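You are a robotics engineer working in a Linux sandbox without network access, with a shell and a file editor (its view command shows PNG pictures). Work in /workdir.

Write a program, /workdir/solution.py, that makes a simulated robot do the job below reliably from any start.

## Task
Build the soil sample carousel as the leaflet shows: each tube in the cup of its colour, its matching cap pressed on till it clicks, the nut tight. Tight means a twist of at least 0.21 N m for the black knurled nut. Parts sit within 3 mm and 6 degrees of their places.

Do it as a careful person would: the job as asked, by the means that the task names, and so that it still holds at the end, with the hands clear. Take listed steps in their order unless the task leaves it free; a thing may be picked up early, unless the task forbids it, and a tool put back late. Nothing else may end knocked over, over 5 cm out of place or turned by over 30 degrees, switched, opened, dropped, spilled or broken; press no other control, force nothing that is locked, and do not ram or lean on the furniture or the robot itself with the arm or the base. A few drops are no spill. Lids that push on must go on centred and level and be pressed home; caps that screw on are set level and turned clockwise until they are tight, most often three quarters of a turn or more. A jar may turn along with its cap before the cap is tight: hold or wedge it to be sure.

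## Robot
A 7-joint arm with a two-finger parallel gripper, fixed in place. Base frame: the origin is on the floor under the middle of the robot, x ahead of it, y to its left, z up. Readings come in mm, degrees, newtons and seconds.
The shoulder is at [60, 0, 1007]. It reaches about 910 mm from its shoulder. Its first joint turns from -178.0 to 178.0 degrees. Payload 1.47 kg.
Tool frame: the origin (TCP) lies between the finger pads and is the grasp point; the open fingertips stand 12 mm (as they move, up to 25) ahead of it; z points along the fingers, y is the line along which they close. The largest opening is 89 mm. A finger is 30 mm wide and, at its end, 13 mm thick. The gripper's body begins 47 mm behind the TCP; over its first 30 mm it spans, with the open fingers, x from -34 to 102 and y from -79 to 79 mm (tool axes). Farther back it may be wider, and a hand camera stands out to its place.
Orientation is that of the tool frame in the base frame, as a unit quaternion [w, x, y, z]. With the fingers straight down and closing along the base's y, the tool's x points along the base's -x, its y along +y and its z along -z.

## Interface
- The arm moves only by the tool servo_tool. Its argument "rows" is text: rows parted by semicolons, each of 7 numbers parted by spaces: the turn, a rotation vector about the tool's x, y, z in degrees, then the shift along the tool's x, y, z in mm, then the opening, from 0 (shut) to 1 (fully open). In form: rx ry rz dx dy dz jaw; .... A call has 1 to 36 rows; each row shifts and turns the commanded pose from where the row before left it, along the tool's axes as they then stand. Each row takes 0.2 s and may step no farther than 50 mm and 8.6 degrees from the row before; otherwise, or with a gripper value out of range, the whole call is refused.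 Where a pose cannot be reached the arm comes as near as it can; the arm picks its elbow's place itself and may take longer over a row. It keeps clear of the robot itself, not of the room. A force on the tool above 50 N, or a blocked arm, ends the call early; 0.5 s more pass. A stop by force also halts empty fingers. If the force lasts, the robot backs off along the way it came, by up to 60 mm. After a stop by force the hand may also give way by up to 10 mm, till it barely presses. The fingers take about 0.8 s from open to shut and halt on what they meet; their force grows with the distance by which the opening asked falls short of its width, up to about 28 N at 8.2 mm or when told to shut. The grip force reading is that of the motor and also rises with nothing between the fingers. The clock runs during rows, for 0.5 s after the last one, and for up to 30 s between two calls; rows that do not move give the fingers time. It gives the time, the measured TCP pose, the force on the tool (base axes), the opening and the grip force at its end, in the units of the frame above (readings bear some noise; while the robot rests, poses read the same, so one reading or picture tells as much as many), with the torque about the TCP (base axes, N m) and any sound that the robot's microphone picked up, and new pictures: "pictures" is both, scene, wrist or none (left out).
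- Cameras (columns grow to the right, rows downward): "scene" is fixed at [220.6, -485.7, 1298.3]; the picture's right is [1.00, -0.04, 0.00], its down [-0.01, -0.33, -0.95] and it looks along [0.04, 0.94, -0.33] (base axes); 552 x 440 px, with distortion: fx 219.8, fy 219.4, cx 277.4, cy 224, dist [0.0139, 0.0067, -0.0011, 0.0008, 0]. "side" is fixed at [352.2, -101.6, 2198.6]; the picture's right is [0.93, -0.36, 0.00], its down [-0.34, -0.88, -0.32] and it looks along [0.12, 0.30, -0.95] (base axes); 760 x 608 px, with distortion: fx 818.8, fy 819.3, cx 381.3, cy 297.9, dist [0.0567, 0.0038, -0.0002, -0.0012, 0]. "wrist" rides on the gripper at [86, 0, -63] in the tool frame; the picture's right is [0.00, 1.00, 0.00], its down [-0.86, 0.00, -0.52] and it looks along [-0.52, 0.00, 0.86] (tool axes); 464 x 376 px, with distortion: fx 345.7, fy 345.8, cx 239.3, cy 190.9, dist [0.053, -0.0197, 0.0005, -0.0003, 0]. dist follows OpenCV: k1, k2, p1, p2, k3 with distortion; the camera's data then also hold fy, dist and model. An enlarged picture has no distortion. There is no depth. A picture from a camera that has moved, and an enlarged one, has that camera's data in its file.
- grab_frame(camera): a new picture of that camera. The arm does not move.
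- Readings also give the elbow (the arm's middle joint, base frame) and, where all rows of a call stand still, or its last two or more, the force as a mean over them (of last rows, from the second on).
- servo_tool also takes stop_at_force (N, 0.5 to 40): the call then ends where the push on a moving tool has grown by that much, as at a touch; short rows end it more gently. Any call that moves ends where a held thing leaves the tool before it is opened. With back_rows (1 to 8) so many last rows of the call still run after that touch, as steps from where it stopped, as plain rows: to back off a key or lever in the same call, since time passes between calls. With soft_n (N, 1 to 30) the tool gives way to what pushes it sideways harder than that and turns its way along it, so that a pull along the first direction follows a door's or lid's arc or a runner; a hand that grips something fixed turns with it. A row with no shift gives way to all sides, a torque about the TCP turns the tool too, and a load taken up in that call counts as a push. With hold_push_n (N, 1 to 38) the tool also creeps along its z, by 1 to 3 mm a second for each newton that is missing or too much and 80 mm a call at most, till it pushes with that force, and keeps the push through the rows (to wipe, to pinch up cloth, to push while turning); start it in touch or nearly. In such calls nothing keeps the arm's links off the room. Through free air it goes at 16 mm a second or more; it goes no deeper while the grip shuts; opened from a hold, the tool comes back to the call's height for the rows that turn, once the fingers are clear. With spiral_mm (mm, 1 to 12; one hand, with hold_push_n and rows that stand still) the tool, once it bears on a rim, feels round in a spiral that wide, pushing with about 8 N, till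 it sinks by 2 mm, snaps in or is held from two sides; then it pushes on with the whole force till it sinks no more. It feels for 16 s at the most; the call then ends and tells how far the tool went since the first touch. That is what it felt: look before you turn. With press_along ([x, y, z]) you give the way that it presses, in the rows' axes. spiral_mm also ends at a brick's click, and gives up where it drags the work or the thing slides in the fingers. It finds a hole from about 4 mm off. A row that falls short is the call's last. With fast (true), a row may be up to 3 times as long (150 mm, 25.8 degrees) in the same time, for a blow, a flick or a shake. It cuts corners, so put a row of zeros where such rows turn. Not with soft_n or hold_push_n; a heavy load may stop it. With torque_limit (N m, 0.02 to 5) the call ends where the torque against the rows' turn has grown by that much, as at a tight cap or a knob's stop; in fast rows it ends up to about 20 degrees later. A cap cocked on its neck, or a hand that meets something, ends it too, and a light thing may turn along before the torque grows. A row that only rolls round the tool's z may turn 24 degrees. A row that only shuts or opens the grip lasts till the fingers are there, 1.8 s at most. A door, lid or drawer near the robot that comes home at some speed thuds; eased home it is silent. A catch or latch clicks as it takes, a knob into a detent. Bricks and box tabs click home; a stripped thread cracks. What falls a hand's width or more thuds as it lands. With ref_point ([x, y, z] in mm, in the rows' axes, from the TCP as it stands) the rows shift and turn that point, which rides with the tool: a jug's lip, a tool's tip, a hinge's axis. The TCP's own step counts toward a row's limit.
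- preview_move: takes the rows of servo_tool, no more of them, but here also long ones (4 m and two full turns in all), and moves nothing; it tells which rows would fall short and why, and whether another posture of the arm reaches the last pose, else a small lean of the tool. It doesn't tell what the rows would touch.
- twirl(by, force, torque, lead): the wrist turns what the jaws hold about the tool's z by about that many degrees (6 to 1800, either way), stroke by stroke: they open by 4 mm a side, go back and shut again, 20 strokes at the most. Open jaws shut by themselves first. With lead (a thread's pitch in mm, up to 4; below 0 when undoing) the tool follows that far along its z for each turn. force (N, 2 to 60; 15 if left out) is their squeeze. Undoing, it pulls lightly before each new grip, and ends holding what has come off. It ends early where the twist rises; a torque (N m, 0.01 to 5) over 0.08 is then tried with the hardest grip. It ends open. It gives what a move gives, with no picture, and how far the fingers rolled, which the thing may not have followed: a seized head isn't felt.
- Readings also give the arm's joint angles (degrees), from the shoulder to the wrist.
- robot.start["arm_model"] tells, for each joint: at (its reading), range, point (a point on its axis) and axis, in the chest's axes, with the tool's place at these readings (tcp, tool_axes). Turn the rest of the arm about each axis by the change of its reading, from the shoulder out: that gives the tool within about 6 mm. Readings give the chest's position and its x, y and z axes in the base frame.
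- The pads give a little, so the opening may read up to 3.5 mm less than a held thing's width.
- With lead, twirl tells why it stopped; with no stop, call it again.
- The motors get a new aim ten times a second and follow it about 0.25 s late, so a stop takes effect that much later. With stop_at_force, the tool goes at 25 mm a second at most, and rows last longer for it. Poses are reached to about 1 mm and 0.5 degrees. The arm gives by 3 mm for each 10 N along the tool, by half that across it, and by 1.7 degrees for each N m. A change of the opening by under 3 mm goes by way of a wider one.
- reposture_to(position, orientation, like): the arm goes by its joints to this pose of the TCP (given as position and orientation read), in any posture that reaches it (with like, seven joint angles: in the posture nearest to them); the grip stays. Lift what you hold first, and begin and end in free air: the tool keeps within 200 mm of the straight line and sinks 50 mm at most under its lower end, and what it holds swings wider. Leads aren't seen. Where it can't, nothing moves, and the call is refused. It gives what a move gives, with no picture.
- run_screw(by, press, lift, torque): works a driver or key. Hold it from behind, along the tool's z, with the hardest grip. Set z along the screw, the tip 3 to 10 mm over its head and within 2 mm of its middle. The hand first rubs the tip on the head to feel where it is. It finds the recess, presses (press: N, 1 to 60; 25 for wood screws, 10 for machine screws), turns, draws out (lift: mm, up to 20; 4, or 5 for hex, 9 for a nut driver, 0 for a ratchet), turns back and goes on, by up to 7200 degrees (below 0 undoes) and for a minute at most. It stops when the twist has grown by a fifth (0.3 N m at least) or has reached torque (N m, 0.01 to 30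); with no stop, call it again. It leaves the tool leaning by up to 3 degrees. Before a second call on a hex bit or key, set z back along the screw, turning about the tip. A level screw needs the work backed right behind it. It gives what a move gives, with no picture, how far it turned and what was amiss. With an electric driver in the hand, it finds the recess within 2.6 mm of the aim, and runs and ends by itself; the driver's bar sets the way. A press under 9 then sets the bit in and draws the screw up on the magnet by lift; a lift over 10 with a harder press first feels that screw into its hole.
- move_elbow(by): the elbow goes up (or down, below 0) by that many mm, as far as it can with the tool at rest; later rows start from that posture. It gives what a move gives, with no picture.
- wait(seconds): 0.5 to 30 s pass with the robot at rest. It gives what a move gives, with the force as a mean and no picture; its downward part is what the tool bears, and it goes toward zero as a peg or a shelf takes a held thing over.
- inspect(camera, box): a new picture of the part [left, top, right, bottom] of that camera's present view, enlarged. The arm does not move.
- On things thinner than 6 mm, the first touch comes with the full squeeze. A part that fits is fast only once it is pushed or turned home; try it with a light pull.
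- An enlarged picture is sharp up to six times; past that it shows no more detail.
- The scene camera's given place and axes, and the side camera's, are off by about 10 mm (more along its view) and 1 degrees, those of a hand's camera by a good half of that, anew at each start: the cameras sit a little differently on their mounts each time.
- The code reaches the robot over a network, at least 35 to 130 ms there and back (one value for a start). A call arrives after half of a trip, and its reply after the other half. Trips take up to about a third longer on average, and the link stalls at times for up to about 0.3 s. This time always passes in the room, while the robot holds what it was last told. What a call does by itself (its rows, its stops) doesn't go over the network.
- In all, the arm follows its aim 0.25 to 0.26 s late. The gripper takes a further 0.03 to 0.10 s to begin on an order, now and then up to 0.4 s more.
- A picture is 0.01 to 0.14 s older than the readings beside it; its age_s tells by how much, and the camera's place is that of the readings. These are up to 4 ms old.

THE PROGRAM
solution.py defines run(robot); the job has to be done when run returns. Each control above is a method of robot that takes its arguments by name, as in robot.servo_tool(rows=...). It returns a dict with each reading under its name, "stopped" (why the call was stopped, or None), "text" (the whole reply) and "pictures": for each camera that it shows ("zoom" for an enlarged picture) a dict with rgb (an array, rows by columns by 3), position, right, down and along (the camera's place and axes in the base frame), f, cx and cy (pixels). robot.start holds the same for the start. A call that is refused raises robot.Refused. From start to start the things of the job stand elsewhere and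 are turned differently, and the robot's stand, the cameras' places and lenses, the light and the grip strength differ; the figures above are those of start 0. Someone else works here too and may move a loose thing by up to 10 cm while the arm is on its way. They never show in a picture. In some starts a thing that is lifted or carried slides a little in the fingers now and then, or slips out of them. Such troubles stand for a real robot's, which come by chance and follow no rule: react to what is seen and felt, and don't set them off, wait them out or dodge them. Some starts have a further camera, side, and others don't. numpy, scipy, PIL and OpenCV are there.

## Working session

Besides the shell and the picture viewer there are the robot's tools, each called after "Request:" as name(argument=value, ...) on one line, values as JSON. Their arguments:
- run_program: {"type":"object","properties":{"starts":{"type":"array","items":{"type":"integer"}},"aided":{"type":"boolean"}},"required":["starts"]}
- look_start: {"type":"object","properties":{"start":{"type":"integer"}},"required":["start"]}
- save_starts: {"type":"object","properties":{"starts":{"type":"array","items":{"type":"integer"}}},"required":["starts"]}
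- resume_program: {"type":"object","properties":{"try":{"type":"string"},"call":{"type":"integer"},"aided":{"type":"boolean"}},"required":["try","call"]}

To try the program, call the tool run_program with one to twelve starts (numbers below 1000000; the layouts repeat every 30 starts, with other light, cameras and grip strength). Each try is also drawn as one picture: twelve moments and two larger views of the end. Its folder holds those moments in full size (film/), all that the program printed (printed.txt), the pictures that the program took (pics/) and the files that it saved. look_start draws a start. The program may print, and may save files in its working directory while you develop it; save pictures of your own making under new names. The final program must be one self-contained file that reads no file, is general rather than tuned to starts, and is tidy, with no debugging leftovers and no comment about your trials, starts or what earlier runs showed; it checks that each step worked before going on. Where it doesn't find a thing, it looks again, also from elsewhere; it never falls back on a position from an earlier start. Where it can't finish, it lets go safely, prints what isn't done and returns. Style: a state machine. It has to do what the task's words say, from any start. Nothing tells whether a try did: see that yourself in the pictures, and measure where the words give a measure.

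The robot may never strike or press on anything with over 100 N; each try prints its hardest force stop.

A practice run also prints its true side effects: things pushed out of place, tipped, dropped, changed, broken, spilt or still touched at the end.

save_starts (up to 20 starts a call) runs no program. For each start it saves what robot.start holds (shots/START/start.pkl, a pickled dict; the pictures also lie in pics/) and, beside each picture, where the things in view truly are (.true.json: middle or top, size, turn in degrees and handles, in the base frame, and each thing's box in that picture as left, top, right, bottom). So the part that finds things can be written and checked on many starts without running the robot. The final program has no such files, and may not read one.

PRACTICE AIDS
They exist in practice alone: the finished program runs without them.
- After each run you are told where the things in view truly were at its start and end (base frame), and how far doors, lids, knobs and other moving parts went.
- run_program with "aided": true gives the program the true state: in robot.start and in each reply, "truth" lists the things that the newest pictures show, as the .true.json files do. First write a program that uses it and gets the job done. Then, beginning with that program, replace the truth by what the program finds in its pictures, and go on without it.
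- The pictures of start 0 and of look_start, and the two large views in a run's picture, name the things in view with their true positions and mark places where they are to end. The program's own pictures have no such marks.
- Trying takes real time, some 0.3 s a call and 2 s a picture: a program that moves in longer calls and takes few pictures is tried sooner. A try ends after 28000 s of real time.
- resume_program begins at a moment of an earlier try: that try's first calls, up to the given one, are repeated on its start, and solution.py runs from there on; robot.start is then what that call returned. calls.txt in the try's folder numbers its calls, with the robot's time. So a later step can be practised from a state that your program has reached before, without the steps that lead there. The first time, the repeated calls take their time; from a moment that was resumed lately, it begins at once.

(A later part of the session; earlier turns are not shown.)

View /workdir/pics/ends36.png

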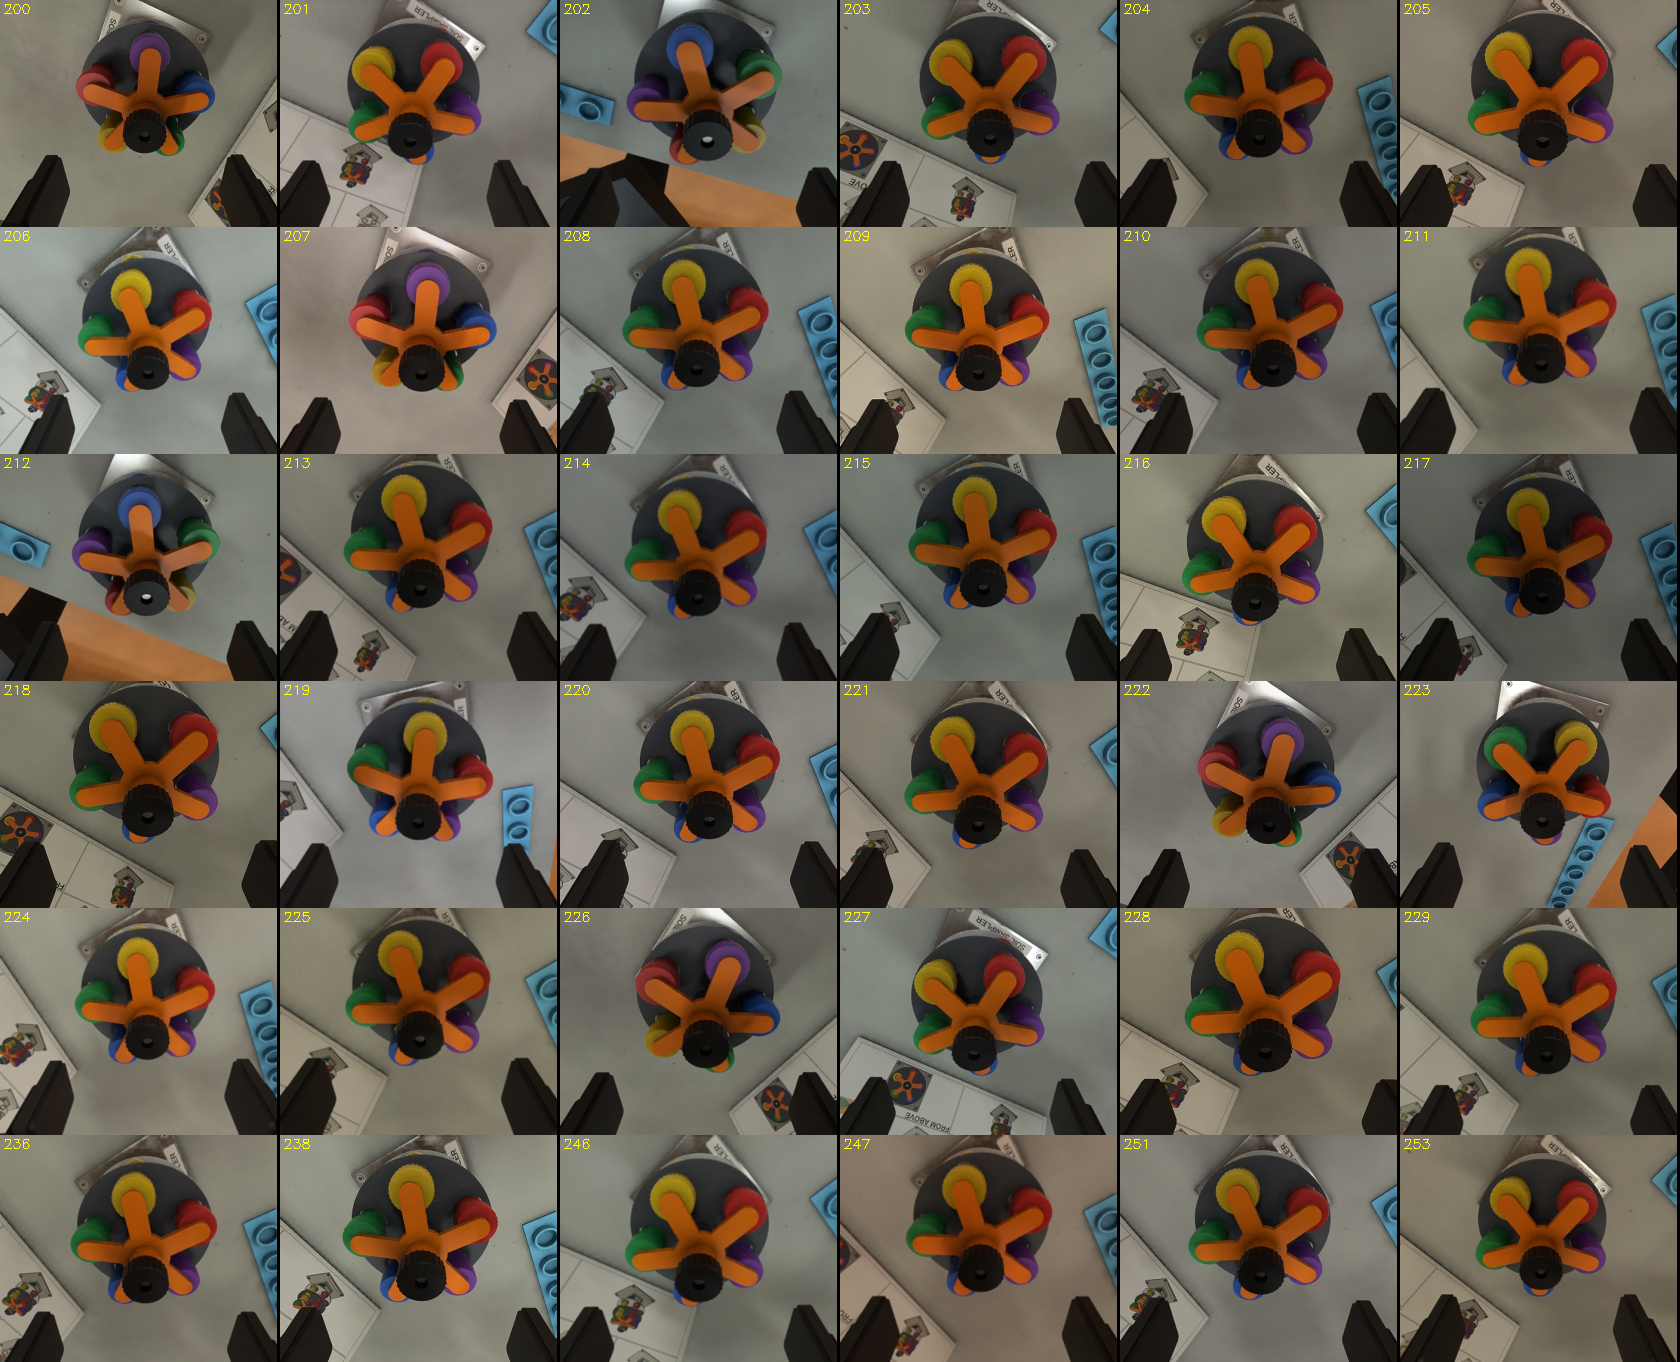

